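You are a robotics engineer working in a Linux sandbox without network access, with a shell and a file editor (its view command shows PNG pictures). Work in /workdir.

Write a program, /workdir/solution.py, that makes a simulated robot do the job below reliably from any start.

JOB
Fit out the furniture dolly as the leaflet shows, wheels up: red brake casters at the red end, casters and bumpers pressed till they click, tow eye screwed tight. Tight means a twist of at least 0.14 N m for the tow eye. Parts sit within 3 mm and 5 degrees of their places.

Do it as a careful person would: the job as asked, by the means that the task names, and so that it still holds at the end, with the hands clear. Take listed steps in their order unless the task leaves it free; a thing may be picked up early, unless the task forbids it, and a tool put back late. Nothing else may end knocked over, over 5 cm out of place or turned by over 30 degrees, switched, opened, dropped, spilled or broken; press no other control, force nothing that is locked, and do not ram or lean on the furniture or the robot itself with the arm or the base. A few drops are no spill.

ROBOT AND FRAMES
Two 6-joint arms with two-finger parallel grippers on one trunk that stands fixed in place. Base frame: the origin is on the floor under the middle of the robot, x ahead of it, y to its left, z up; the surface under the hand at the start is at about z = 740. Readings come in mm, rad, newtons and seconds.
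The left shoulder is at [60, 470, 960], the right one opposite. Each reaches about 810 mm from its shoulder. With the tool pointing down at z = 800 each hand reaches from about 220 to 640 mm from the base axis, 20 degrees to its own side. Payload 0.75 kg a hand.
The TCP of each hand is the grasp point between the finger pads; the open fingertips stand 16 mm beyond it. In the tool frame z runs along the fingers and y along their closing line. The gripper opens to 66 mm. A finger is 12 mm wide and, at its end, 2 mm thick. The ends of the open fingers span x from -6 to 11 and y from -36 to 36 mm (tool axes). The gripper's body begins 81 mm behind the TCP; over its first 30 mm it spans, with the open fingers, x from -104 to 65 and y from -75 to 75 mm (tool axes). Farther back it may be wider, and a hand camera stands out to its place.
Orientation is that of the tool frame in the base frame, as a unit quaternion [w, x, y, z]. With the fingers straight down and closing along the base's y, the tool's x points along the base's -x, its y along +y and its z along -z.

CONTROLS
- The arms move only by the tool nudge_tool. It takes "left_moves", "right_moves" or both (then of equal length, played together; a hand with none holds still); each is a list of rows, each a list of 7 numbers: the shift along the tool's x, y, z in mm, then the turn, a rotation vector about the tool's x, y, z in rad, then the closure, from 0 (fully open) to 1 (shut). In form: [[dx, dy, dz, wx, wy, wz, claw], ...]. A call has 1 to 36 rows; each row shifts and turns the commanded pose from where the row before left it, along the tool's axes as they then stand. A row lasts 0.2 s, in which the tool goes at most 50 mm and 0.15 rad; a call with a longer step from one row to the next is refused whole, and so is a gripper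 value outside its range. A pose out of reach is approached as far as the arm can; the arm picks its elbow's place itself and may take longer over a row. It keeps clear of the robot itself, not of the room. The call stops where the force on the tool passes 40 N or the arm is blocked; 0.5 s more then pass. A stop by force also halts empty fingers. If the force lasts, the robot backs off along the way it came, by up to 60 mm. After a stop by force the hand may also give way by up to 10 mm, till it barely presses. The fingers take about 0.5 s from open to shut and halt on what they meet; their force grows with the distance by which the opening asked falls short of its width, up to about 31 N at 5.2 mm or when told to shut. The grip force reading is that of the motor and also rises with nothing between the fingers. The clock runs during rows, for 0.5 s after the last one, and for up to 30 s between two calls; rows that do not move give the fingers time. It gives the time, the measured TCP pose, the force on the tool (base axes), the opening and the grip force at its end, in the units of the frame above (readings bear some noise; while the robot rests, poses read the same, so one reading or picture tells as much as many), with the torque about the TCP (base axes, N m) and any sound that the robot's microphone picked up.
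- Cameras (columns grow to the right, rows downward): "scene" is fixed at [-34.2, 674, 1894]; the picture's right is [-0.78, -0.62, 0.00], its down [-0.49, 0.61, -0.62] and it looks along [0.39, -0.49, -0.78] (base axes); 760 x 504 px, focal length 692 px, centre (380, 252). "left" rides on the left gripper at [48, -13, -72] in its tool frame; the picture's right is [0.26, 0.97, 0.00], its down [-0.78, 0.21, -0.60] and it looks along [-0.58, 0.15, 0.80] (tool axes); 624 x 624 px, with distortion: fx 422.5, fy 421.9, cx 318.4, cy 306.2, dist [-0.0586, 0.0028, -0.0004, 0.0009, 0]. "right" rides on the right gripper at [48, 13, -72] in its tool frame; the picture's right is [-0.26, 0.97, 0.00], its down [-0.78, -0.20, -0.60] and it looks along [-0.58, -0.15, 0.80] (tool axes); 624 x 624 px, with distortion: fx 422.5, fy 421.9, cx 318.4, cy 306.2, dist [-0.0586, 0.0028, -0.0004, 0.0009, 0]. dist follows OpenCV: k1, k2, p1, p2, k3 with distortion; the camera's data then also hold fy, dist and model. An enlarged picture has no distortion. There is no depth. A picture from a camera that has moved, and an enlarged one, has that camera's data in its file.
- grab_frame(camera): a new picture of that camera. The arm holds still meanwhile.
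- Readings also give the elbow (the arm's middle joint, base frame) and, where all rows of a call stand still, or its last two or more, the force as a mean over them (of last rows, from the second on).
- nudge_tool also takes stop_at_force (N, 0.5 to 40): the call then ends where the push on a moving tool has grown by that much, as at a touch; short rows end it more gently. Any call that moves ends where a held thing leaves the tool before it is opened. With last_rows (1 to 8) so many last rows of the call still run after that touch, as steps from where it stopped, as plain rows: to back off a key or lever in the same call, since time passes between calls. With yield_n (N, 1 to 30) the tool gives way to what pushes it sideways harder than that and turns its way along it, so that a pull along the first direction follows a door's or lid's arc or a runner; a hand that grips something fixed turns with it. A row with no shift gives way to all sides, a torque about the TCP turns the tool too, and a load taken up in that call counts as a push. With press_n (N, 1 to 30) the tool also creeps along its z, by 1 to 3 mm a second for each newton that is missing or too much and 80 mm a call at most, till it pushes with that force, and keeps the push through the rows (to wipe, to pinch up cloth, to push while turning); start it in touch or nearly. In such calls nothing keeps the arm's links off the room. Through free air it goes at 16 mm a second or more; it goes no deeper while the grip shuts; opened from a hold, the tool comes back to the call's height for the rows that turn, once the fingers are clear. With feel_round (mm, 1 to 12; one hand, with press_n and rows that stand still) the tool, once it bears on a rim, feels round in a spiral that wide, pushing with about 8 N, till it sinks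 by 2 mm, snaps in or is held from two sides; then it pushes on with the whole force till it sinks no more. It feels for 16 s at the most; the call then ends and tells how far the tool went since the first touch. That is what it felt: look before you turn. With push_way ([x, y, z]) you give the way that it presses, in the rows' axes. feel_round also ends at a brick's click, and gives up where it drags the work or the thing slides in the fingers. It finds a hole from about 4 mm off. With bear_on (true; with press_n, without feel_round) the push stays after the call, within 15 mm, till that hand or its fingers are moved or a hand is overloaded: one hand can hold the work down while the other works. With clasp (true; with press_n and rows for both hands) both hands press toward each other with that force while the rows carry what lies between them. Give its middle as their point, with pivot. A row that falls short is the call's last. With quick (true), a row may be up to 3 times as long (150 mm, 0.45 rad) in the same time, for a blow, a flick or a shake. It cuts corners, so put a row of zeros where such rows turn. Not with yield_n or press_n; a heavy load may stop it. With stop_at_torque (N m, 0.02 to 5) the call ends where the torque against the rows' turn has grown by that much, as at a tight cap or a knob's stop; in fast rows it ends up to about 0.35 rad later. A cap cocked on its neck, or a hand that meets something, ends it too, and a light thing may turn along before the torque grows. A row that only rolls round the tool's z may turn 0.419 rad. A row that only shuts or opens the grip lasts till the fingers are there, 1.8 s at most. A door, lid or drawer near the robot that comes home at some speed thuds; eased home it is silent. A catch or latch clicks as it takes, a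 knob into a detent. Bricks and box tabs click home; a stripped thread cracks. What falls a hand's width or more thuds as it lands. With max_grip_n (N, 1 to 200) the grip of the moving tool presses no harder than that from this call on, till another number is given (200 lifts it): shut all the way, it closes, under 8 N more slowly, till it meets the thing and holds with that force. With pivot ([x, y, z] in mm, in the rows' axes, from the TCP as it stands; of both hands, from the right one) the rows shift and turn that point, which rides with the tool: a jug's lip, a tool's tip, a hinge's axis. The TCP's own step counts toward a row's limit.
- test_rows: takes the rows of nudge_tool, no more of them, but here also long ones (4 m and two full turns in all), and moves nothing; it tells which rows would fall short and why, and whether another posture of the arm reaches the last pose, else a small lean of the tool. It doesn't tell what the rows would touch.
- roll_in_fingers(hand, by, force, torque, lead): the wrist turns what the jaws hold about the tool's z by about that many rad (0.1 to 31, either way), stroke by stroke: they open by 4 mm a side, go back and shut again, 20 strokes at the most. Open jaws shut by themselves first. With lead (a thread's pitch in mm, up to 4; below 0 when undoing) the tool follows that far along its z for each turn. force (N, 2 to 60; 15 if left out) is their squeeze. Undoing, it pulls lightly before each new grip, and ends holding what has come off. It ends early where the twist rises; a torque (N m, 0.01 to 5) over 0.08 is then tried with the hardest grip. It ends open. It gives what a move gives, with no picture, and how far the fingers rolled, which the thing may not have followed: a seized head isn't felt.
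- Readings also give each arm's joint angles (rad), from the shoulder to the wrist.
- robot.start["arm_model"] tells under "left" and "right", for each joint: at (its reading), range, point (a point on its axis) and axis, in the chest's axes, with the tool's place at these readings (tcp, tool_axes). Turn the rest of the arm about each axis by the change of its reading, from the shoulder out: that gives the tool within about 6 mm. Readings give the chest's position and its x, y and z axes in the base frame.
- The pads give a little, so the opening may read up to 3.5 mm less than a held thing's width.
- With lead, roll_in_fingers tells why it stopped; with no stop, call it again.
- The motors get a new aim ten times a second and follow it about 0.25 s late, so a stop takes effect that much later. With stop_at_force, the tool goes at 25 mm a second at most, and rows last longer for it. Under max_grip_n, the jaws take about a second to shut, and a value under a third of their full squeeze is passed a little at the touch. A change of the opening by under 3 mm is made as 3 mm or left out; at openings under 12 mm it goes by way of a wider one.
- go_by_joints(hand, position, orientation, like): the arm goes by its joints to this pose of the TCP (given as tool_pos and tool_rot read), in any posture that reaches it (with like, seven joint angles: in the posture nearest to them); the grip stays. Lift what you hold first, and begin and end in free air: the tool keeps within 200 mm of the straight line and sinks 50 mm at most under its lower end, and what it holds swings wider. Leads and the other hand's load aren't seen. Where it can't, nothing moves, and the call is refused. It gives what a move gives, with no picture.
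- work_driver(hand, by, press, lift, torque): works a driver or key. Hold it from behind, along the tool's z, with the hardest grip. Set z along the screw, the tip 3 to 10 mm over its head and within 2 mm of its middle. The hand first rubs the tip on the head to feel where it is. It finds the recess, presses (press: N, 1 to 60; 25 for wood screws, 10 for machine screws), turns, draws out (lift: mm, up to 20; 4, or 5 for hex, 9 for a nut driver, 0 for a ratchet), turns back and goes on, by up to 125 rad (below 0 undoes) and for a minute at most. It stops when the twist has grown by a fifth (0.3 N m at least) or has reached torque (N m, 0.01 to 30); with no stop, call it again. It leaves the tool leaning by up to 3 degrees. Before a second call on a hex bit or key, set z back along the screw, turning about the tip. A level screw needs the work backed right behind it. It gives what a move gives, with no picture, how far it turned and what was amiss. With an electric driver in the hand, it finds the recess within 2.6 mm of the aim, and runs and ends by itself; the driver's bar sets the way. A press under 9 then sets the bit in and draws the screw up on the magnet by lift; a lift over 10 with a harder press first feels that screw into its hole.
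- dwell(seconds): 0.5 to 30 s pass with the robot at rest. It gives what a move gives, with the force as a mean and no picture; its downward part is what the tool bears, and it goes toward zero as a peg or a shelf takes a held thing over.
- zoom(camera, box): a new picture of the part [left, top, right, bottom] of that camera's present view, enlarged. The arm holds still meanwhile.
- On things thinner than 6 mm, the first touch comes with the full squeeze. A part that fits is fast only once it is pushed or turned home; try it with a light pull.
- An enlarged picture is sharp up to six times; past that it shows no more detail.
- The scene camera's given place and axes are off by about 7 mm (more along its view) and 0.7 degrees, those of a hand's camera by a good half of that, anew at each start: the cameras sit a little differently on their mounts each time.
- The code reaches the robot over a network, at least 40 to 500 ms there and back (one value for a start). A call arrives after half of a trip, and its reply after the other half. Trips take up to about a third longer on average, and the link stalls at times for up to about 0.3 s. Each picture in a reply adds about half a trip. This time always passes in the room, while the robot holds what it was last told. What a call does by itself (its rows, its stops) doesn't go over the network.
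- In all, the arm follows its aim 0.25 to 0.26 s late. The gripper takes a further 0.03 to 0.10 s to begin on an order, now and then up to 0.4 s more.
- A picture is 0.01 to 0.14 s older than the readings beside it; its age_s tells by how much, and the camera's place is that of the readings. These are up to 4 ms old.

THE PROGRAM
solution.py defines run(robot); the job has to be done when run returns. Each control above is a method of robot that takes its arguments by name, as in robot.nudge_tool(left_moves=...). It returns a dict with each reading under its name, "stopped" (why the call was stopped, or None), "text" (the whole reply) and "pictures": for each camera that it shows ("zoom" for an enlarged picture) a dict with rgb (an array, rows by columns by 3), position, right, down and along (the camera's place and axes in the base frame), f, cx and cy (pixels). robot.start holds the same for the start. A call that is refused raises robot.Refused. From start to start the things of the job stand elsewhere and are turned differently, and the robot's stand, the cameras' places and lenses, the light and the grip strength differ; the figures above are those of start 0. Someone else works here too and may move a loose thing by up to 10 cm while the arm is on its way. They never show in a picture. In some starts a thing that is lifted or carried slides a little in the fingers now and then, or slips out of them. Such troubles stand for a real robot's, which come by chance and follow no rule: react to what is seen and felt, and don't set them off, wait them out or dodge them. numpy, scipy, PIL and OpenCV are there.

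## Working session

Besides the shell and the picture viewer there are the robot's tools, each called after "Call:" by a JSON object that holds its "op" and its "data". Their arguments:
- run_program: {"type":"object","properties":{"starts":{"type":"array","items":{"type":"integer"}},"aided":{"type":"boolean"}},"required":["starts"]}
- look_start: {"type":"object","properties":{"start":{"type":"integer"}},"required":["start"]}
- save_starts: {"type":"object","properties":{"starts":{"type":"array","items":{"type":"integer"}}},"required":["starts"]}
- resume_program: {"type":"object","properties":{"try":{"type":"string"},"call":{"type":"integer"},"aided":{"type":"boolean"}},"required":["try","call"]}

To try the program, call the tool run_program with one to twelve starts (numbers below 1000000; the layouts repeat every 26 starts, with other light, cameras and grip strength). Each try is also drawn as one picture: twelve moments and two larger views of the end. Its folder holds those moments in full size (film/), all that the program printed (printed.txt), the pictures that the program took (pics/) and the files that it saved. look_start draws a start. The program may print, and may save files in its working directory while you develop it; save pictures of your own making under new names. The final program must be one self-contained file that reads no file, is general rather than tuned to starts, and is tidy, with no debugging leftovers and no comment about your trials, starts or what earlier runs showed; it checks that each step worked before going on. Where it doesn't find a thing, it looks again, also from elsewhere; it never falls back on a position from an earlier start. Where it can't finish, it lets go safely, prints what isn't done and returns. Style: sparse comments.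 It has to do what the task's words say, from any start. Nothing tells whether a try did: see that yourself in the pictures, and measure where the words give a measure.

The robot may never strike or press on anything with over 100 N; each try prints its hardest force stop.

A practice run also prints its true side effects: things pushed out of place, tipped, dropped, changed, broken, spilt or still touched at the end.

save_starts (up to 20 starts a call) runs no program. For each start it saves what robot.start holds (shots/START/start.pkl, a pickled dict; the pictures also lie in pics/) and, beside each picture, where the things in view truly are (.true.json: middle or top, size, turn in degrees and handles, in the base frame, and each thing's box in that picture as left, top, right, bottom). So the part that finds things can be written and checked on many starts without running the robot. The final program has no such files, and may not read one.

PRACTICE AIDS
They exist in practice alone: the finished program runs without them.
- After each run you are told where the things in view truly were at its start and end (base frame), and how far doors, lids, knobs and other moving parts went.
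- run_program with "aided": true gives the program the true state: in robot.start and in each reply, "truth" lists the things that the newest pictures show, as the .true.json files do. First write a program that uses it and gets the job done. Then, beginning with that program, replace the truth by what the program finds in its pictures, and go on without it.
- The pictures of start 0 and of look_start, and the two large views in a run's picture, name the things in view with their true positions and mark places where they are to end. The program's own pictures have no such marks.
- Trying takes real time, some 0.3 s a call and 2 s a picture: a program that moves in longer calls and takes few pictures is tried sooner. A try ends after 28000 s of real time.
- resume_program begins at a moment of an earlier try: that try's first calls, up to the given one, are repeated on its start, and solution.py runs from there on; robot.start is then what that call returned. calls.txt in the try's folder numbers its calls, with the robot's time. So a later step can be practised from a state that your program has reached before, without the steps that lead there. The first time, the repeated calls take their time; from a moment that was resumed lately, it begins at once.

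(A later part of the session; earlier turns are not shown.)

```bash
cd /workdir; cat src/a_*.py src/b_*.py src/c_*.py
```

```text
import contextlib
import functools
import itertools
import math

import cv2
import numpy as np
from scipy import ndimage
from scipy.spatial import ConvexHull
from scipy.spatial.transform import Rotation

HANDS = ("left", "right")
TABLE = 740.0
EX, EY, EZ = np.eye(3)
DEG = math.pi / 180


# ---------------------------------------------------------------- geometry

def vec(*values):
    return np.array(values, float)


def norm(v):
    return float(np.linalg.norm(v))


def unit(v):
    v = np.asarray(v, float)
    return v / np.maximum(np.linalg.norm(v, axis=-1, keepdims=True), 1e-12)


def wrap(angle):
    return (angle + math.pi) % (2 * math.pi) - math.pi


def turn(v):
    return cv2.Rodrigues(np.asarray(v, float).reshape(3, 1))[0]


def turns(axis, angles):
    K, angles = np.cross(np.eye(3), axis), np.asarray(angles)[..., None, None]
    return np.eye(3) + np.sin(angles) * K + (1 - np.cos(angles)) * (K @ K)


def rotvec(R):
    return Rotation.from_matrix(R).as_rotvec()


def heading(v):
    return math.atan2(v[1], v[0])


def swing(a, b):
    """The shortest rotation that takes direction a to direction b."""
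    axis = np.cross(a, b)
    return turn(unit(axis) * math.atan2(norm(axis), np.dot(a, b)))


def tilt_of(R):
    """The angle between a pose's z and straight up."""
    return np.arccos(np.clip(R[..., 2, 2], -1, 1))


class Pose:
    def __init__(self, p=(0, 0, 0), R=None):
        self.p = np.array(p, float)
        self.R = np.eye(3) if R is None else np.array(R, float)

    def __matmul__(self, other):
        if isinstance(other, Pose):
            return Pose(self.p + self.R @ other.p, self.R @ other.R)
        return np.asarray(other, float) @ self.R.T + self.p

    def inv(self):
        return Pose(-self.R.T @ self.p, self.R.T)

    def moved(self, shift):
        return Pose(self.p + shift, self.R)

    def turned(self, R, about=None):
        about = self.p if about is None else about
        return Pose(about + R @ (self.p - about), R @ self.R)

    def toward(self, other, share):
        step = turn(rotvec(other.R @ self.R.T) * share)
        return Pose(self.p + share * (other.p - self.p), step @ self.R)

    @property
    def yaw(self):
        return heading(self.R[:, 0])


def flat(x, y, yaw=0.0, z=TABLE):
    return Pose((x, y, z), turn(EZ * yaw))


class Picture:
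    """A camera picture with its lens and the camera's pose as given."""

    def __init__(self, data):
        self.rgb = np.asarray(data["rgb"])[..., :3].astype(np.float32)
        u, _, v = np.linalg.svd(np.array([data["right"], data["down"], data["along"]], float).T)
        self.given = Pose(data["position"], u @ v)
        self.pose = self.given
        self.f = vec(data["f"], data.get("fy", data["f"]))
        self.centre = vec(data["cx"], data["cy"]) - 0.5
        self.dist = np.array(data.get("dist", np.zeros(5)), float)
        self.size = vec(self.rgb.shape[1], self.rgb.shape[0])
        self.hidden = np.zeros(self.rgb.shape[:2], bool)
        self.blurs = {}

    def pixels(self, points):
        """Pixels of points given in the camera's own axes."""
        depth = np.maximum(points[..., 2], 1.0)
        x, y = np.clip(points[..., 0] / depth, -2, 2), np.clip(points[..., 1] / depth, -2, 2)
        r = np.minimum(x * x + y * y, 2.5)
        k1, k2, p1, p2, k3 = self.dist
        gain = 1 + r * (k1 + r * (k2 + r * k3))
        xy = np.stack([x * gain + 2 * p1 * x * y + p2 * (r + 2 * x * x),
                       y * gain + 2 * p2 * x * y + p1 * (r + 2 * y * y)], -1)
        return xy * self.f + self.centre

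    def project(self, points):
        return self.pixels(self.pose.inv() @ points)

    def rays(self, pixels):
        """Directions of pixels in the camera's own axes."""
        want = np.asarray(pixels, float)
        ray = np.concatenate([(want - self.centre) / self.f, np.ones(want.shape[:-1] + (1,))], -1)
        for _ in range(4 if self.dist.any() else 0):
            ray[..., :2] += (want - self.pixels(ray)) / self.f
        return ray

    def on_level(self, pixels, z):
        ray = self.rays(pixels) @ self.pose.R.T
        return self.pose.p + ray * ((z - self.pose.p[2]) / np.minimum(ray[..., 2:], -1e-3))

    def shows(self, pixels, margin=3):
        inside = np.all((pixels >= margin) & (pixels <= self.size - 1 - margin), -1)
        at = np.clip(np.rint(pixels), 0, self.size - 1).astype(int)
        return inside & ~self.hidden[at[..., 1], at[..., 0]]

    def blurred(self, sigma):
        if sigma not in self.blurs:
            self.blurs[sigma] = cv2.GaussianBlur(self.rgb, (0, 0), sigma)
        return self.blurs[sigma]

    def colours(self, pixels, sigma=0.7):
        return sample(self.blurred(sigma), pixels)


def sample(image, pixels):
    at = np.asarray(pixels, np.float32)
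    count = at.size // 2
    grid = np.zeros((-(-max(count, 1) // 512) * 512, 2), np.float32)
    grid[:count] = at.reshape(-1, 2)
    out = cv2.remap(image, grid.reshape(-1, 512, 2), None, cv2.INTER_LINEAR, borderMode=cv2.BORDER_REPLICATE)
    return out.reshape((-1,) + image.shape[2:])[:count].reshape(at.shape[:-1] + image.shape[2:])


# ---------------------------------------------------------------- shapes

PAINT = {"table": (140, 140, 140), "wood": (206, 167, 121), "red": (185, 73, 71), "hole": (39, 26, 15),
         "white": (238, 236, 232), "black": (58, 58, 61), "void": (14, 14, 14), "yellow": (229, 193, 67),
         "grey": (110, 112, 117), "hub": (54, 54, 55), "block": (146, 114, 91), "screw": (195, 196, 199),
         "steel": (140, 133, 127), "brass": (180, 150, 70), "bore": (103, 99, 94), "finger": (26, 26, 28),
         "tray": (82, 83, 89)}
PAINT_INDEX = {name: i for i, name in enumerate(PAINT)}
COLOURS = np.array(list(PAINT.values()), float)
DARK = [PAINT_INDEX[name] for name in ("hole", "black", "void", "finger", "hub")]
SHINY = [PAINT_INDEX[name] for name in ("steel", "brass")]


def rebound(rays, normal):
    """How steeply rays rise once a mirror has turned them."""
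    return rays[..., 2] - 2 * np.sum(rays * normal, -1) * normal[..., 2]


def shaded(paint, normal):
    return COLOURS[paint] * (0.6 + 0.4 * np.clip(normal[..., 2:], 0, 1))


class Solid:
    """A convex body of one colour."""

    def __init__(self, points, paint, used=True):
        points = np.asarray(points, float)
        hull = ConvexHull(points)
        self.paint, self.used = PAINT_INDEX[paint], used
        self.corners = points[hull.vertices]
        self.planes = hull.equations[np.unique(hull.equations.round(5), axis=0, return_index=True)[1]]
        self.centre = (points.min(0) + points.max(0)) / 2
        self.radius = np.linalg.norm(points - self.centre, axis=1).max() + 0.1
        face, corner = np.nonzero(hull.neighbors > np.arange(len(hull.neighbors))[:, None])
        sides = np.stack([hull.equations[face], hull.equations[hull.neighbors[face, corner]]], 1)
        ends = np.stack([points[hull.simplices[face, (corner + k) % 3]] for k in (1, 2)], 1)
        bend = np.sum(sides[:, 0, :3] * sides[:, 1, :3], 1)
        real = bend < 0.99995
        self.sides, self.ends, self.sharp = sides[real], ends[real], bend[real] < 0.5

    def outline(self, eye):
        front = self.sides[..., :3] @ eye + self.sides[..., 3] > 0
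        return self.ends[(front[:, 0] != front[:, 1]) | (front[:, 0] & self.sharp)]

    def hit(self, eye, rays):
        """Distance along each unit ray, infinite for a miss, and the normal met."""
        slope = rays @ self.planes[:, :3].T
        slope[np.abs(slope) < 1e-9] = 1e-9
        at = -(self.planes[:, :3] @ eye + self.planes[:, 3]) / slope
        entry = np.where(slope < 0, at, -np.inf)
        first = entry.max(1)
        met = (first < np.where(slope > 0, at, np.inf).min(1)) & (first > 0)
        return np.where(met, first, np.inf), self.planes[entry.argmax(1), :3]

    def distance(self, points):
        """Roughly how far outside the points lie."""
        return (points @ self.planes[:, :3].T + self.planes[:, 3]).max(-1)


def box(xs, ys, zs, paint, used=True):
    return Solid(list(itertools.product(xs, ys, zs)), paint, used)


def lathe(profile, paint, at=(0, 0, 0), axis=EZ, sides=32, used=True):
    angles = np.arange(sides) * 2 * math.pi / sides
    grow = 2 / (1 + math.cos(math.pi / sides))
    points = [(r * grow * math.cos(a), r * grow * math.sin(a), z) for r, z in profile for a in angles]
    return Solid(Pose(at, swing(EZ, axis)) @ points, paint, used)


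def disc(radius, paint, at, axis=EZ, thick=0.06, used=True):
    return lathe([(radius, 0), (radius, thick)], paint, at, axis, 24, used)


def cast(scene, eye, rays):
    """What the rays meet first among (solids, pose) pairs: distance, paint and normal."""
    reach, paint = np.full(len(rays), np.inf), np.zeros(len(rays), int)
    normal = np.tile(EZ, (len(rays), 1))
    for solids, pose in scene:
        local_eye, local_rays = pose.inv() @ eye, rays @ pose.R
        offsets = np.array([solid.centre for solid in solids]) - local_eye
        near = (offsets @ local_rays.T) ** 2 > (np.sum(offsets ** 2, 1) - [solid.radius ** 2 for solid in solids])[:, None]
        for k in np.flatnonzero(near.any(1)):
            tried = np.flatnonzero(near[k])
            distance, met = solids[k].hit(local_eye, local_rays[tried])
            nearer = distance < reach[tried]
            won = tried[nearer]
            reach[won], paint[won], normal[won] = distance[nearer], solids[k].paint, met[nearer] @ pose.R.T
    return reach, paint, normal


# ---------------------------------------------------------------- fitting a shape to a picture

class Edges:
    """Points on the visible edges of a shape, with the change of colour expected across each."""

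    def __init__(self, picture, solids, pose, others=(), spacing=5.0, backdrop="table", margin=0):
        to_camera = picture.pose.inv() @ pose
        ends = np.concatenate([s.outline(to_camera.inv().p) for s in solids if s.used])
        length = np.linalg.norm(ends[:, 1] - ends[:, 0], axis=1)
        which = np.repeat(np.arange(len(ends)), np.ceil(length / 0.5).astype(int))
        share = (np.arange(len(which)) - np.searchsorted(which, which) + 0.5) / np.bincount(which)[which]
        way = unit(ends[which, 1] - ends[which, 0])
        points = ends[which, 0] + way * (share * length[which])[:, None]
        seen = to_camera @ points
        pixels = picture.pixels(seen)
        along = picture.pixels(to_camera @ (points + 0.5 * way)) - pixels
        run = np.cumsum(np.minimum(np.linalg.norm(along, axis=1), spacing))
        keep = (np.diff(np.floor(run / spacing), prepend=0) > 0) & (seen[:, 2] > 15)
        keep &= np.all(np.abs(seen[:, :2]) < 1.2 * seen[:, 2:], 1)
        keep &= np.all((pixels > -margin) & (pixels < picture.size + margin), 1)
        points, seen, pixels = points[keep], seen[keep], pixels[keep]
        across = unit(along[keep])[:, ::-1] * (1, -1)

        rays = [unit(seen)] + [unit(picture.rays(pixels + side * 1.3 * across)) for side in (1, -1)]
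        rays = np.array(rays) @ picture.pose.R.T
        reach, paint, normal = cast([(solids, pose), *others], picture.pose.p, rays.reshape(-1, 3))
        reach, paint, normal = reach.reshape(3, -1), paint.reshape(3, -1)[1:], normal.reshape(3, -1, 3)[1:]
        beyond = np.isinf(reach[1:])
        paint[beyond] = PAINT_INDEX[backdrop or "table"]
        colour, shiny, dark = shaded(paint, normal), np.isin(paint, SHINY), np.isin(paint, DARK).any(0)
        # Steel that faces down or sideways mirrors what lies behind it, a little darker.
        mirrors = shiny & (rebound(rays[1:], normal) < -0.3)
        colour = np.where((mirrors & ~dark)[..., None], 0.75 * colour[::-1], colour)
        hue = unit(colour[0]) - unit(colour[1])
        by_hue = (np.linalg.norm(hue, axis=1) > 0.1) & ~dark
        step = colour[0] - colour[1]
        probe = np.where(by_hue[:, None], unit(hue), np.sign(step.sum(1, keepdims=True) + 1e-6) * unit(np.ones(3)))
        contrast = np.sum(probe * step, 1) / (colour.mean((0, 2)) + 15)
        loose = (shiny & ~mirrors).any(0) & ~by_hue & ~dark
        loose |= (paint == PAINT_INDEX["white"]).any(0) & ~by_hue & (contrast < 0.2)
        if backdrop is None:
            loose |= beyond.any(0) & ~dark
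        loose &= paint[0] != paint[1]
        keep = (reach[0] > np.linalg.norm(seen, axis=1) - 0.4) & (loose | (contrast > 0.1)) & ~shiny.all(0)
        if not np.isin(PAINT_INDEX["finger"], [s.paint for s in solids]):
            keep &= (paint != PAINT_INDEX["finger"]).all(0)
        self.points, self.pixels, self.across = points[keep], pixels[keep], across[keep]
        self.probe, self.loose = probe[keep], loose[keep]
        self.contrast = np.where(loose, 0.4, np.clip(contrast, 0.15, 1.0))[keep]
        self.weight = np.where(loose, 0.4, np.where(paint[0] == paint[1], 0.4, 1.0))[keep]

    def response(self, picture, pixels, sigma, pick=slice(None)):
        """How well the picture shows each edge at these pixels (edges by places by 2); 1 is as expected."""
        reach = self.across[pick, None] * (0.6 + 0.9 * sigma)
        ahead, behind = picture.colours(pixels + reach, sigma), picture.colours(pixels - reach, sigma)
        change = ahead - behind
        value = np.where(self.loose[pick, None], np.linalg.norm(change, axis=2), np.sum(change * self.probe[pick, None], 2))
        light = ndimage.uniform_filter1d((ahead + behind).mean(2) / 2, 5, axis=1, mode="nearest") + 15
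        return value / light / (0.6 * self.contrast[pick, None]) * picture.shows(pixels)


def spread(shift, tilt, spin=None, axes=None):
    """Covariance of a pose's error: a shift in mm and a turn in degrees."""
    angles = np.broadcast_to(tilt, 3) if spin is None else (tilt, tilt, spin)
    cov = np.diag(np.r_[np.broadcast_to(shift, 3), np.array(angles) * DEG] ** 2)
    both = np.kron(np.eye(2), np.eye(3) if axes is None else axes)
    return both @ cov @ both.T


def skew(v):
    return np.cross(np.eye(3), v)


def about(cov, lever):
    """The same covariance told at a point that lies `lever` from the first."""
    move = np.eye(6)
    move[:3, 3:] = -skew(lever)
    return move @ cov @ move.T


def gap(pose, base):
    return np.r_[pose.p - base.p, rotvec(pose.R @ base.R.T)]


def stepped(pose, delta):
    return Pose(pose.p + delta[:3], turn(delta[3:]) @ pose.R)


class Fit:
    def __init__(self, pose, information=None, score=0.0, count=0):
        self.pose, self.score, self.count = pose, score, count
        self.merit = self.rank = 0.0
        self.information = np.zeros((6, 6)) if information is None else information


def pixel_slopes(picture, edges, pose):
    arms = edges.points @ pose.R.T
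    moves = [np.tile(e, (len(arms), 1)) for e in np.eye(3)] + [np.cross(e, arms) for e in np.eye(3)]
    here = picture.project(arms + pose.p)
    steps = [0.05] * 3 + [0.0005] * 3
    return here, np.stack([np.sum((picture.project(arms + pose.p + m * s) - here) * edges.across, 1) / s
                           for m, s in zip(moves, steps)], 1)


def slide(picture, solids, pose, radius, others=(), backdrop="table", best=1, points=260):
    """Turns of the line of sight, up to `radius` pixels, that lay the shape best on the picture."""
    edges = Edges(picture, solids, pose, others, 4.0, backdrop, margin=radius / 2)
    if len(edges.points) < 8:
        return []
    pick = slice(None, None, max(1, len(edges.points) // points))
    pitch = 2.0 if radius <= 24 else 3.0 if radius <= 70 else 4.0
    steps = np.arange(-math.ceil(radius / pitch), math.ceil(radius / pitch) + 1) * pitch
    shifts = np.stack(np.meshgrid(steps, steps), -1).reshape(-1, 2)
    value = np.clip(edges.response(picture, edges.pixels[pick, None] + shifts, pitch * 0.8, pick), -0.3, 0.8)
    score = (edges.weight[pick] @ value / edges.weight[pick].sum()).reshape(len(steps), -1)
    peaks = np.flatnonzero(score == ndimage.maximum_filter(score, 5))
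    middle, found = edges.pixels.mean(0), []
    for i in peaks[np.argsort(-score.flat[peaks])][:best]:
        sight = unit(picture.rays(np.array([middle, middle + shifts[i]]))) @ picture.pose.R.T
        found.append((score.flat[i], swing(*sight)))
    return found


def refine(picture, solids, pose, cov, others=(), backdrop="table", prior=None, reaches=(9, 6, 4, 3, 2.5)):
    """Least squares on the edges' offsets, held to the prior pose by its covariance."""
    prior, stiffness = prior or pose, np.linalg.inv(cov)
    fit, edges = Fit(pose), None
    for level, reach in enumerate(reaches):
        if level % 2 == 0:
            edges = Edges(picture, solids, pose, others, 4.0, backdrop)
            if len(edges.points) < 8:
                return Fit(pose)
        here, slopes = pixel_slopes(picture, edges, pose)
        offsets = np.linspace(-reach, reach, 2 * int(2 * reach) + 1)
        value = edges.response(picture, here[:, None] + offsets[:, None] * edges.across[:, None], 1.2 if reach > 4 else 0.7)
        peak = (value[:, 1:-1] >= value[:, :-2]) & (value[:, 1:-1] > value[:, 2:])
        merit = peak * np.minimum(value[:, 1:-1], 0.8 + 0.2 * value[:, 1:-1]) * np.exp(-0.7 * (offsets[1:-1] / reach) ** 2)
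        at, rows = merit.argmax(1) + 1, np.arange(len(here))
        left, top, right = value[rows, at - 1], value[rows, at], value[rows, at + 1]
        offset = offsets[at] + (offsets[1] - offsets[0]) * 0.5 * np.clip((right - left) / (2 * top - left - right + 1e-9), -1, 1)
        strength = np.clip((top - 0.15) / 0.4, 0, 1) * (merit.max(1) > 0) * edges.weight
        delta, lag = np.zeros(6), gap(pose, prior)
        for scale in (0.6 * reach, 0.4 * reach, 0.3 * reach, 0.3 * reach):
            weight = strength / (1 + ((offset - slopes @ delta) / scale) ** 2) ** 2
            information = slopes.T @ (slopes * weight[:, None]) / 1.5 ** 2
            delta = np.linalg.solve(information + stiffness, slopes.T @ (weight * offset) / 1.5 ** 2 - stiffness @ lag)
        pose = stepped(pose, delta)
        good = strength * (np.abs(offset - slopes @ delta) < 1.5)
        in_view = edges.weight * picture.shows(here)
        fit = Fit(pose, information, good.sum() / max(in_view.sum(), 8), good.sum())
    return fit


def locate(picture, solids, guesses, cov, radius, others=(), backdrop="table", tries=2):
    """The best fit of a shape near any of the guessed poses."""
    starts = [(score, guess, R) for guess in guesses
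              for score, R in slide(picture, solids, guess, radius, others, backdrop, tries)]
    starts.sort(key=lambda start: -start[0])
    fits = [Fit(guesses[0])]
    for score, guess, R in starts[:tries]:
        if score > 0.6 * starts[0][0]:
            moved = Pose(guess.turned(R, picture.pose.p).p, guess.R)
            eased = cov + spread(norm(moved.p - guess.p) / 2, 0)
            fits.append(refine(picture, solids, moved, eased, others, backdrop, guess))
    return max(fits, key=lambda fit: fit.score * min(fit.count, 40))


# ---------------------------------------------------------------- the things, in their own axes (mm)

RAIL_TOP, BAR_TOP, BLOCK_TOP = 41.0, 22.0, 34.0
FLANGE, SHANK, STEM, EYE_SHANK, RING = 10.0, 28.0, 30.0, 11.0, 22.0
SOCKETS = [vec(x, y, RAIL_TOP) for x in (-125, 125) for y in (-82.5, 82.5)]
INSERT = vec(0, -82.5, RAIL_TOP)
PIN_X, PIN_Y, PIN_HEIGHT = 152.3, 24.0, 17.0
AXLE = vec(14, 0, 43)


def frame_shape():
    solids = [disc(8, "brass", INSERT, used=False), disc(4.15, "hole", INSERT, thick=0.12)]
    for side in (-1, 1):
        solids += [box((-160, 160), (55 * side, 110 * side), (BAR_TOP, RAIL_TOP), "wood"),
                   box((90 * side, 160 * side), (-110, 110), (2, BAR_TOP), "red" if side > 0 else "wood"),
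                   box((91 * side, 159 * side), (-109, 109), (0, 2), "void", used=False),
                   box((147.5, 159), (56.5 * side, 108.5 * side), (RAIL_TOP, RAIL_TOP + 0.06), "red")]
        for end in (-1, 1):
            solids += [disc(4, "screw", (101 * end, y * side, RAIL_TOP), thick=0.5) for y in (65.5, 99.5)]
            solids.append(lathe([(3, 0), (3, PIN_HEIGHT - 4), (1.5, PIN_HEIGHT)], "steel",
                                (PIN_X * end, PIN_Y * side, BAR_TOP), sides=12, used=False))
    return solids + [disc(9.25, "hole", socket) for socket in SOCKETS]


def bushing_shape():
    return [lathe([(14, 0), (14, FLANGE)], "white"), disc(7, "bore", (0, 0, FLANGE)),
            lathe([(6.5, -SHANK), (9, 3.5 - SHANK), (9, 0)], "white")]


def bumper_shape():
    return [box((-17, 17), (-40, 40), (0, 25.8), "black"), box((-12.2, 12.2), (-12.2, 12.2), (25.8, 26), "yellow"),
            *[disc(3.9, "void", (0, y, 25.8)) for y in (-PIN_Y, PIN_Y)]]


def caster_shape(paint):
    tread = [(22.5, -9), (24.25, -8.25), (25, -6.5), (25, 6.5), (24.25, 8.25), (22.5, 9)]
    plate = [(-13.8, 12), (13.6, 12)] + [(AXLE[0] + 7.7 * math.cos(a), AXLE[2] + 7.7 * math.sin(a))
                                         for a in np.arange(5) * math.pi / 4]
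    solids = [lathe(tread, paint, AXLE, EY), lathe([(15, -9.2), (15, 9.2)], "hub", AXLE, EY),
              lathe([(14, 0), (16, 2), (16, 10), (14, 12)], "steel"),
              lathe([(3.2, -STEM), (5, 6 - STEM), (5, 0)], "steel", sides=16)]
    solids += [Solid([(x, side * y, z) for x, z in plate for y in (10.8, 12.8)], "steel") for side in (-1, 1)]
    return solids + [box((12, 40), (-10.5, 10.5), (11.7, 15.5), "red")] * (paint == "red")


def eye_shape():
    ring = [[((13.9 + 3.9 * math.cos(b)) * math.cos(a), 3.9 * math.sin(b), RING + (13.9 + 3.9 * math.cos(b)) * math.sin(a))
             for b in np.arange(12) * math.pi / 6] for a in np.arange(15) * math.pi / 7]
    return [lathe([(9.8, 0), (9.8, 2.9)], "steel"), disc(9.8, "screw", (0, 0, 2.9)),
            lathe([(3, -EYE_SHANK), (4, 1 - EYE_SHANK), (4, 0)], "steel", sides=16),
            *[Solid(a + b, "steel") for a, b in zip(ring, ring[1:])]]


def block_shape(half, holes, radius):
    return [box((-half[0], half[0]), (-half[1], half[1]), (0, BLOCK_TOP), "block"),
            *[disc(radius, "hole", hole) for hole in holes]]


def finger_shapes(opening):
    wedge = [(8.4, -0.07, 16), (-1.6, -0.07, 16), (8.3, 1.85, 16), (-1.6, 1.85, 16),
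             (22.7, 7.2, -36), (-19.9, 4.9, -36), (18.9, 24.25, -36), (-19.9, 24.25, -36)]
    return [Solid([(x, side * (opening / 2 + y), z) for x, y, z in wedge], "finger") for side in (-1, 1)]


def carriage_shapes(opening):
    steps = [(5, -36), (27, -36), (-5, -55), (42, -70), (-5, -81), (42, -81)]
    return [Solid([(x, side * (opening / 2 + y), z) for x in (-24, 24) for y, z in steps], "finger") for side in (-1, 1)]


PALM = [box((-30, 30), (-62, 62), (-111, -81), "finger"), box((-104, -50), (-21, 21), (-140, -88), "finger"),
        box((30, 65), (-28, 28), (-100, -66), "finger"), box((-35, 35), (-35, 35), (-215, -111), "finger")]


def hand_shapes(opening):
    return finger_shapes(opening) + carriage_shapes(opening) + PALM


BUSHING_HOLES = [vec(x, y, BLOCK_TOP) for x in (-30, 30) for y in (-55, 0)]
EYE_HOLE = vec(0, 55, BLOCK_TOP)
CASTER_HOLES = [vec(x, y, BLOCK_TOP) for x in (-35, 35) for y in (-40, 40)]
SHAPES = {"frame": frame_shape(), "bushing": bushing_shape(), "bumper": bumper_shape(), "eye": eye_shape(),
          "plain caster": caster_shape("grey"), "brake caster": caster_shape("red"),
          "bushing block": block_shape((55, 80), BUSHING_HOLES, 9.8),
          "caster block": block_shape((60, 70), CASTER_HOLES, 6.2),
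          "tray": [box((-64, 64), (-49, 49), (0, 28), "tray")]}
```

```bash
cd /workdir; cat src/d_*.py src/e_*.py
```

```text
# ---------------------------------------------------------------- one arm

JOINTS = [0, 1, 3, 4, 5, 6]
OPENING = 66.0
STIFFNESS = vec(70, 220, 250, 50, 60, 10)           # N m per rad
LAG_RISING = vec(-3, -15, -9, -3, -6, -4) / 1000    # reading less aim, of a joint that has just moved that way
LAG_FALLING = vec(3, 28, 7, 4, 5, 5) / 1000
SLACK = vec(1, 2, 2, 2, 2, 4) / 1000                # smaller moves of a joint are not tried
LONGEST = 600.0                                     # from the shoulder to the wrist


def stretch_cost(span):
    return (np.maximum(span - 555, 0) / 30) ** 2


class Arm:
    """Kinematics and readings of one arm. Poses are true ones, by the calibration, unless called read."""

    def __init__(self, name, start):
        model, self.name = start["arm_model"][name], name
        self.limits = np.array(model["range"])[JOINTS]
        self.points = np.array(model["point"])[JOINTS] + start["chest position"]
        self.axes, self.rest = unit(np.array(model["axis"])[JOINTS]), np.array(model["at"])[JOINTS]
        self.end = Pose(np.add(model["tcp"], start["chest position"]), Rotation.from_matrix(np.array(model["tool_axes"]).T).as_matrix())
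        self.points, self.axes, self.end = self.chain(np.zeros(6))
        self.rest = np.zeros(6)
        self.shoulder = self.points[1]
        self.signs = np.sign(self.axes[:, 1] + self.axes[:, 2])
        upper = self.points[2] - self.shoulder
        self.upper, self.crook = norm(upper), math.atan2(upper[0], upper[2])
        self.fore, self.hand = norm(self.points[4] - self.points[2]), norm(self.end.p - self.points[4])
        self.errors = np.zeros(15)   # joint offsets, shift of the stand, shift and turn of the camera
        self.claw = 0.0
        self.read(start)
        self.aim, self.push = self.q - (LAG_RISING + LAG_FALLING) / 2, np.zeros(6)
        self.given_mount = self.read_pose.inv() @ Picture(start["pictures"][name]).given

    def chain(self, q):
        moved, points, axes = Pose(), [], []
        for point, axis, angle in zip(self.points, self.axes, q - self.rest):
            points.append(moved @ point)
            axes.append(moved.R @ axis)
            moved = moved @ Pose().turned(turn(axis * angle), point)
        return np.array(points), np.array(axes), moved @ self.end

    def forward(self, q):
        return self.chain(q)[2]

    def jacobian(self, q, point=None):
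        points, axes, tool = self.chain(q)
        return np.vstack([np.cross(axes, (tool.p if point is None else point) - points).T, axes.T])

    def tool_at(self, q, errors=None):
        errors = self.errors if errors is None else errors
        return self.forward(q + errors[:6]).moved(errors[6:9])

    def mount(self, errors=None):
        errors = self.errors if errors is None else errors
        return self.given_mount @ Pose(errors[9:12], turn(errors[12:]))

    @property
    def tool(self):
        return self.tool_at(self.q)

    def shapes(self, q, opening):
        """The hand and the long links, roughly, as (solids, pose) pairs."""
        points, axes, tool = self.chain(q + self.errors[:6])
        scene = [(hand_shapes(opening), tool.moved(self.errors[6:9]))]
        for a, b in ((points[1], points[2]), (points[2], points[4])):
            way = unit(b - a)
            link = box((-45, norm(b - a) + 30), (-52, 52), (-45, 45), "finger")
            scene.append(([link], Pose(a, np.stack([way, axes[1], np.cross(way, axes[1])], 1))))
        return scene

    def angles(self, R, p):
        """Joint readings, elbow up, for tool poses, and how far each wrist lies from the shoulder."""
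        x, y, z = np.moveaxis(p - self.hand * R[..., 2] - self.shoulder - self.errors[6:9], -1, 0)
        span, azimuth = np.sqrt(x * x + y * y + z * z), np.arctan2(y, x)
        reached = np.minimum(span, self.upper + self.fore - 1.5)
        bend = np.arccos(np.clip((reached ** 2 - self.upper ** 2 - self.fore ** 2) / (2 * self.upper * self.fore), -1, 1))
        lean = np.arctan2(np.hypot(x, y), z) - np.arctan2(self.fore * np.sin(bend), self.upper + self.fore * np.cos(bend))
        rest = np.swapaxes(turns(EZ, azimuth) @ turns(EY, lean + bend), -1, -2) @ R
        q = np.stack([azimuth, lean - self.crook, bend + self.crook, np.arctan2(rest[..., 1, 2], rest[..., 0, 2]),
                      np.arccos(np.clip(rest[..., 2, 2], -1, 1)), np.arctan2(rest[..., 2, 1], -rest[..., 2, 0])], -1)
        return q * self.signs - self.errors[:6], span

    def solve(self, pose):
        """Joint readings for a pose, or for the nearest that the arm gets to it."""
        return np.clip(self.angles(pose.R, pose.p)[0], self.limits[:, 0] + 0.03, self.limits[:, 1] - 0.03)

    def strain(self, R, p):
        """How awkward tool poses are for the arm; infinite beyond its reach."""
        q, span = self.angles(R, p)
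        room = np.minimum(q - self.limits[:, 0], self.limits[:, 1] - q).min(-1)
        cost = stretch_cost(span) + (np.maximum(25 * DEG - q[..., 4], 0) / (12 * DEG)) ** 2
        cost += (q[..., 3] / (100 * DEG)) ** 4 + (np.maximum(0.45 - room, 0) * 3) ** 2
        return np.where((span > 190) & (span < LONGEST) & (room > 0.1) & (q[..., 4] > 10 * DEG), cost, np.inf)

    def read(self, reply):
        w, x, y, z = reply[self.name + "_tool_rot"]
        self.q = np.array(reply[self.name + "_joint angles"])[JOINTS]
        self.settle_on(Pose(reply[self.name + "_tool_pos"], Rotation.from_quat([x, y, z, w]).as_matrix()))
        self.opening = reply[self.name + "_grip_width"]
        self.force = np.array(reply.get(self.name + "_mean force", reply[self.name + "_contact_force"]))
        self.torque = np.array(reply[self.name + "_torque"])

    def settle_on(self, read_pose):
        """Sharpen the rounded joint readings with a reading of the tool's pose."""
        weights = vec(1, 1, 1, 200, 200, 200)
        J = self.jacobian(self.q) * weights[:, None]
        miss = gap(read_pose, self.forward(self.q)) * weights
        self.q = self.q + np.linalg.solve(J.T @ J + 400 * np.eye(6), J.T @ miss)
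        self.read_pose = read_pose

    def line(self, q_from, q_to):
        """Joint readings along a straight line of the TCP, a row apart."""
        a, b = self.tool_at(q_from), self.tool_at(q_to)
        sweep = np.abs(q_to - q_from)
        steps = math.ceil(max(norm(b.p - a.p) / 28, norm(rotvec(b.R @ a.R.T)) / 0.13, sweep.max() / 0.16, 1))
        path = []
        for share in np.arange(1, steps) / steps:
            blend = q_from + share * (q_to - q_from)
            path.append(self.solve(Pose(a.p + share * (b.p - a.p), self.tool_at(blend).R)))
        return path + [q_to]

    def rows(self, path, force=None, point=None):
        """Rows that lead the soft joints along a path of readings and then push with a force at a point."""
        aims, at = [self.aim + self.push], self.q
        self.run = np.zeros(6)
        self.push = np.zeros(6) if force is None else self.jacobian(self.q, point)[:3].T @ force / 1000 / STIFFNESS
        for q in path:
            step = np.where(np.abs(q - at) > SLACK, q - at, 0)
            self.aim = np.where(step != 0, q - np.where(step > 0, LAG_RISING, LAG_FALLING), self.aim)
            self.run = step + self.run * (self.run * step >= 0)
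            at = at + step
            aims.append(self.aim + self.push)
        poses, rows = [self.forward(q) for q in aims], []
        for a, b in zip(poses, poses[1:]):
            parts = math.ceil(max(norm(b.p - a.p) / 48, norm(rotvec(a.R.T @ b.R)) / 0.145, 1))
            for k in range(parts):
                step = a.toward(b, k / parts).inv() @ a.toward(b, (k + 1) / parts)
                rows.append([*map(float, step.p), *map(float, rotvec(step.R)), float(self.claw)])
        return rows

    def twist(self, angle):
        """A row that turns the aim about the tool's z, whether or not the tool has followed so far."""
        self.aim[5] += angle * self.signs[5]
        return [[0.0] * 5 + [angle, float(self.claw)]]

    @property
    def roll(self):
        return self.q[5] * self.signs[5]

    def rolled(self, angle):
        """Joint readings, a row apart, for a turn about the tool's z."""
        return [self.q + np.eye(6)[5] * self.signs[5] * part for part in np.linspace(0, angle, 1 + math.ceil(abs(angle) / 0.14))[1:]]

    def rested_freely(self):
        """After a move through free air the readings tell where the aim lies."""
        lag = np.clip(self.q - self.aim, LAG_RISING, LAG_FALLING)
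        edge = np.where(self.run > 0, LAG_RISING, LAG_FALLING)
        self.aim = self.q - np.where(np.abs(self.run) > 3 * SLACK, 0.6 * edge + 0.4 * lag, lag)

    def still(self, count):
        return [[0.0] * 6 + [float(self.claw)]] * count


# ---------------------------------------------------------------- both arms, the cameras and their calibration

def downward(yaw, tilt=0.0):
    """Fingers down with the camera looking along `yaw`; a tilt swings the fingers that way too."""
    return turn(EZ * yaw) @ turn(-EY * tilt) @ np.diag([-1.0, 1.0, -1.0])


def outline_mask(picture, scene, margin):
    mask = np.zeros(picture.hidden.shape, np.uint8)
    for solids, pose in scene:
        for solid in solids:
            ends = picture.pose.inv() @ pose @ solid.ends
            seen = (ends[:, :1] + np.linspace(0, 1, 9)[:, None] * (ends[:, 1:] - ends[:, :1])).reshape(-1, 3)
            seen = seen[np.all(np.abs(seen[:, :2]) < 1.5 * seen[:, 2:], 1)]
            if len(seen) > 2:
                cv2.fillConvexPoly(mask, cv2.convexHull(np.rint(picture.pixels(seen)).astype(np.int32)), 1)
    return cv2.dilate(mask, np.ones((2 * margin + 1,) * 2, np.uint8)) > 0


def colour_cast(picture):
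    """Gains that make the picture's plain grey surfaces grey."""
    rgb = picture.rgb[::4, ::4].reshape(-1, 3)
    rgb = rgb[(rgb.min(1) > 60) & (rgb.max(1) < 245)]
    gains = np.ones(3)
    for width in (0.3, 0.15, 0.08):
        tint = rgb * gains / (rgb * gains).mean(1, keepdims=True)
        plain = np.ptp(tint, axis=1) < width
        if plain.sum() > 300:
            gains /= np.median(tint[plain], 0)
    return gains.astype(np.float32)


class Trouble(Exception):
    """A step did not go as it should."""


class Body:
    ARM_DOUBT = np.r_[vec(0.8, 1, 1.2, 2.5, 2.5, 2.5) * DEG, [6] * 3, 3, 3, 7, [0.3 * DEG] * 3]
    SCENE_DOUBT = np.r_[5, 5, 9, [0.5 * DEG] * 3]
    FRAME_DOUBT = vec(60, 60, 15 * DEG)
    SLOTS = {"left": slice(0, 15), "right": slice(15, 30), "scene": slice(30, 36), "frame": slice(36, 39)}

    def __init__(self, robot):
        self.robot = robot
        self.arms = {name: Arm(name, robot.start) for name in HANDS}
        self.state = np.zeros(39)
        self.cov = np.diag(np.r_[self.ARM_DOUBT, self.ARM_DOUBT, self.SCENE_DOUBT, self.FRAME_DOUBT] ** 2)
        for name, arm in self.arms.items():
            arm.errors = self.state[self.SLOTS[name]]
        self.first_pictures = robot.start["pictures"]
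        self.gains = {name: colour_cast(Picture(data)) for name, data in self.first_pictures.items()}
        self.clicks = 0

    @property
    def frame(self):
        return flat(*self.state[self.SLOTS["frame"]])

    def reset_frame(self, pose, shift, spin):
        slot = self.SLOTS["frame"]
        self.state[slot] = (*pose.p[:2], pose.yaw)
        self.cov[slot], self.cov[:, slot] = 0, 0
        self.cov[slot, slot] = np.diag(vec(shift, shift, spin * DEG) ** 2)

    def doubt_frame(self, shift, spin):
        slot = self.SLOTS["frame"]
        self.cov[slot, slot] += np.diag(vec(shift, shift, spin * DEG) ** 2)

    def doubt_arm(self, arm, shift):
        """The readings are off by a little more or less in each posture."""
        slot = np.arange(len(self.state))[self.SLOTS[arm.name]][6:9]
        self.cov[slot, slot] += shift ** 2

    def call(self, control, **arguments):
        reply = getattr(self.robot, control)(**arguments)
        if "left_tool_pos" in reply:
            for arm in self.arms.values():
                arm.read(reply)
        self.clicks += "snap" in str(reply.get("heard"))
        return reply

    def play(self, moves, **options):
        """Play rows for one arm or both; gives the reason if they were stopped."""
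        count = max(map(len, moves.values()))
        for first in range(0, count, 36):
            rows = {arm.name + "_moves": (rows + arm.still(count - len(rows)))[first:first + 36] for arm, rows in moves.items()}
            stopped = self.call("nudge_tool", **rows, **options)["stopped"]
            if stopped:
                for arm in moves:
                    arm.aim, arm.push, arm.run = arm.q.copy(), np.zeros(6), np.zeros(6)
                return stopped

    def follow(self, routes):
        """Lead arms in straight lines through poses, pausing at the corners."""
        moves = {}
        for arm, poses in routes.items():
            path = [arm.q]
            for pose in poses:
                line = arm.line(path[-1], arm.solve(pose))
                path += line + line[-1:]
            moves[arm] = arm.rows(path[1:])
        stopped = self.play(moves)
        if stopped:
            raise Trouble(stopped)
        for arm in routes:
            arm.rested_freely()

    def trim(self, arm, pose, point=(0, 0, 12), sideways=0.8, upright=1.5, tries=4):
        """Work off what is left between the tool and a pose nearby, as seen at a point that rides with the tool."""
        for attempt in range(tries + 1):
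            at = arm.tool @ point
            miss = np.r_[pose @ point - at, gap(pose, arm.tool)[3:]]
            if norm(miss[:2]) < sideways and abs(miss[2]) < upright and norm(miss[3:]) < 1.2 * DEG:
                return True
            if attempt < tries:
                weights = vec(1, 1, 0.8 / upright, 35, 35, 35)
                J = arm.jacobian(arm.q, at) * weights[:, None]
                options = []
                for used in ([0, 1, 2, 3, 4, 5], [0, 2, 3, 4, 5], [0, 3, 4, 5], [3, 4, 5]):
                    step = np.zeros(6)
                    step[used] = np.linalg.solve(J[:, used].T @ J[:, used] + 30 * np.eye(len(used)), J[:, used].T @ (miss * weights))
                    options.append((norm(J @ step - miss * weights) ** 2 + 0.35 * len(used), step))
                self.play({arm: arm.rows([arm.q + min(options, key=lambda option: option[0])[1]]) + arm.still(1)})
                arm.rested_freely()
        return False

    def grip(self, opening, *arms):
        """Take the push off and set the fingers; an opening of 0 grips."""
        moves = {}
        for arm in arms:
            moves[arm] = arm.rows([arm.q] * 3) if arm.push.any() else []
            arm.claw = max(1 - opening / OPENING, 0)
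            moves[arm] += arm.still(3)
        self.play(moves)

    def camera_pose(self, picture, state):
        errors = state[self.SLOTS[picture.camera]]
        if picture.camera == "scene":
            return picture.given @ Pose(errors[:3], turn(errors[3:]))
        arm = self.arms[picture.camera]
        return arm.tool_at(picture.q, errors) @ arm.mount(errors)

    def develop(self, camera, data):
        picture = Picture(data)
        picture.camera = camera
        picture.rgb *= self.gains[camera]
        if camera != "scene":
            picture.q, picture.opening = self.arms[camera].q, self.arms[camera].opening
        picture.postures = {name: (arm.q, arm.opening) for name, arm in self.arms.items()}
        self.aim(picture)
        return picture

    def aim(self, picture):
        """Give a picture its camera's pose by the present calibration."""
        picture.pose = self.camera_pose(picture, self.state)
        if picture.camera != "scene":
            picture.tool = picture.pose @ self.arms[picture.camera].mount().inv()
            hand = finger_shapes(picture.opening) + carriage_shapes(picture.opening + 10)
            picture.hidden = outline_mask(picture, [(hand, picture.tool)], 4)
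        else:
            picture.hidden = np.zeros_like(picture.hidden)
        for name, (q, opening) in picture.postures.items():
            if name != picture.camera:
                picture.hidden |= outline_mask(picture, self.arms[name].shapes(q, opening), 3)

    def photo(self, camera, box=None):
        if box is None:
            return self.develop(camera, self.call("grab_frame", camera=camera)["pictures"][camera])
        return self.develop(camera, self.call("zoom", camera=camera, box=[int(v) for v in box])["pictures"]["zoom"])

    def learn(self, picture, fit, placed, noise):
        """Kalman update from a fit of something whose pose follows from the state."""
        def miss(state):
            return gap(picture.pose @ self.camera_pose(picture, state).inv() @ placed(state), fit.pose)

        information = np.linalg.solve(4 * np.eye(6) + fit.information @ noise, fit.information)
        before, state = self.state.copy(), self.state.copy()
        for _ in range(2):
            left = miss(state)
            H = np.stack([(miss(state + 1e-5 * e) - left) / 1e-5 for e in np.eye(len(state))], 1)
            gain = self.cov @ H.T @ np.linalg.solve(np.eye(6) + information @ H @ self.cov @ H.T, information)
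            innovation = H @ (state - before) - left
            state = before + gain @ innovation
        surprise = innovation @ np.linalg.solve(np.eye(6) + information @ H @ self.cov @ H.T, information) @ innovation
        return state, self.cov - gain @ H @ self.cov, surprise

    def accept(self, state, cov):
        self.state[:], self.cov = state, (cov + cov.T) / 2

    def calibrate_mount(self, picture):
        """Find how the camera sits on its mount from the open fingers that it sees."""
        arm, slot = self.arms[picture.camera], self.SLOTS[picture.camera]
        picture.rgb = np.maximum(picture.rgb, 0.45 * np.percentile(picture.rgb, 85))
        picture.hidden[:] = False
        picture.hidden[440:] = True
        cov = about(spread((4, 4, 8), 0.3, axes=picture.pose.R), picture.tool.p - picture.pose.p)
        guesses = [picture.tool.moved(picture.pose.R[:, 2] * depth) for depth in range(-20, 21, 5)]
        fit = locate(picture, finger_shapes(picture.opening), guesses, cov, 66, tries=4)
        if fit.score > 0.4:
            self.accept(*self.learn(picture, fit, lambda state: arm.tool_at(picture.q, state[slot]), spread(0.3, 1.0))[:2])
        self.aim(picture)
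        return fit
```

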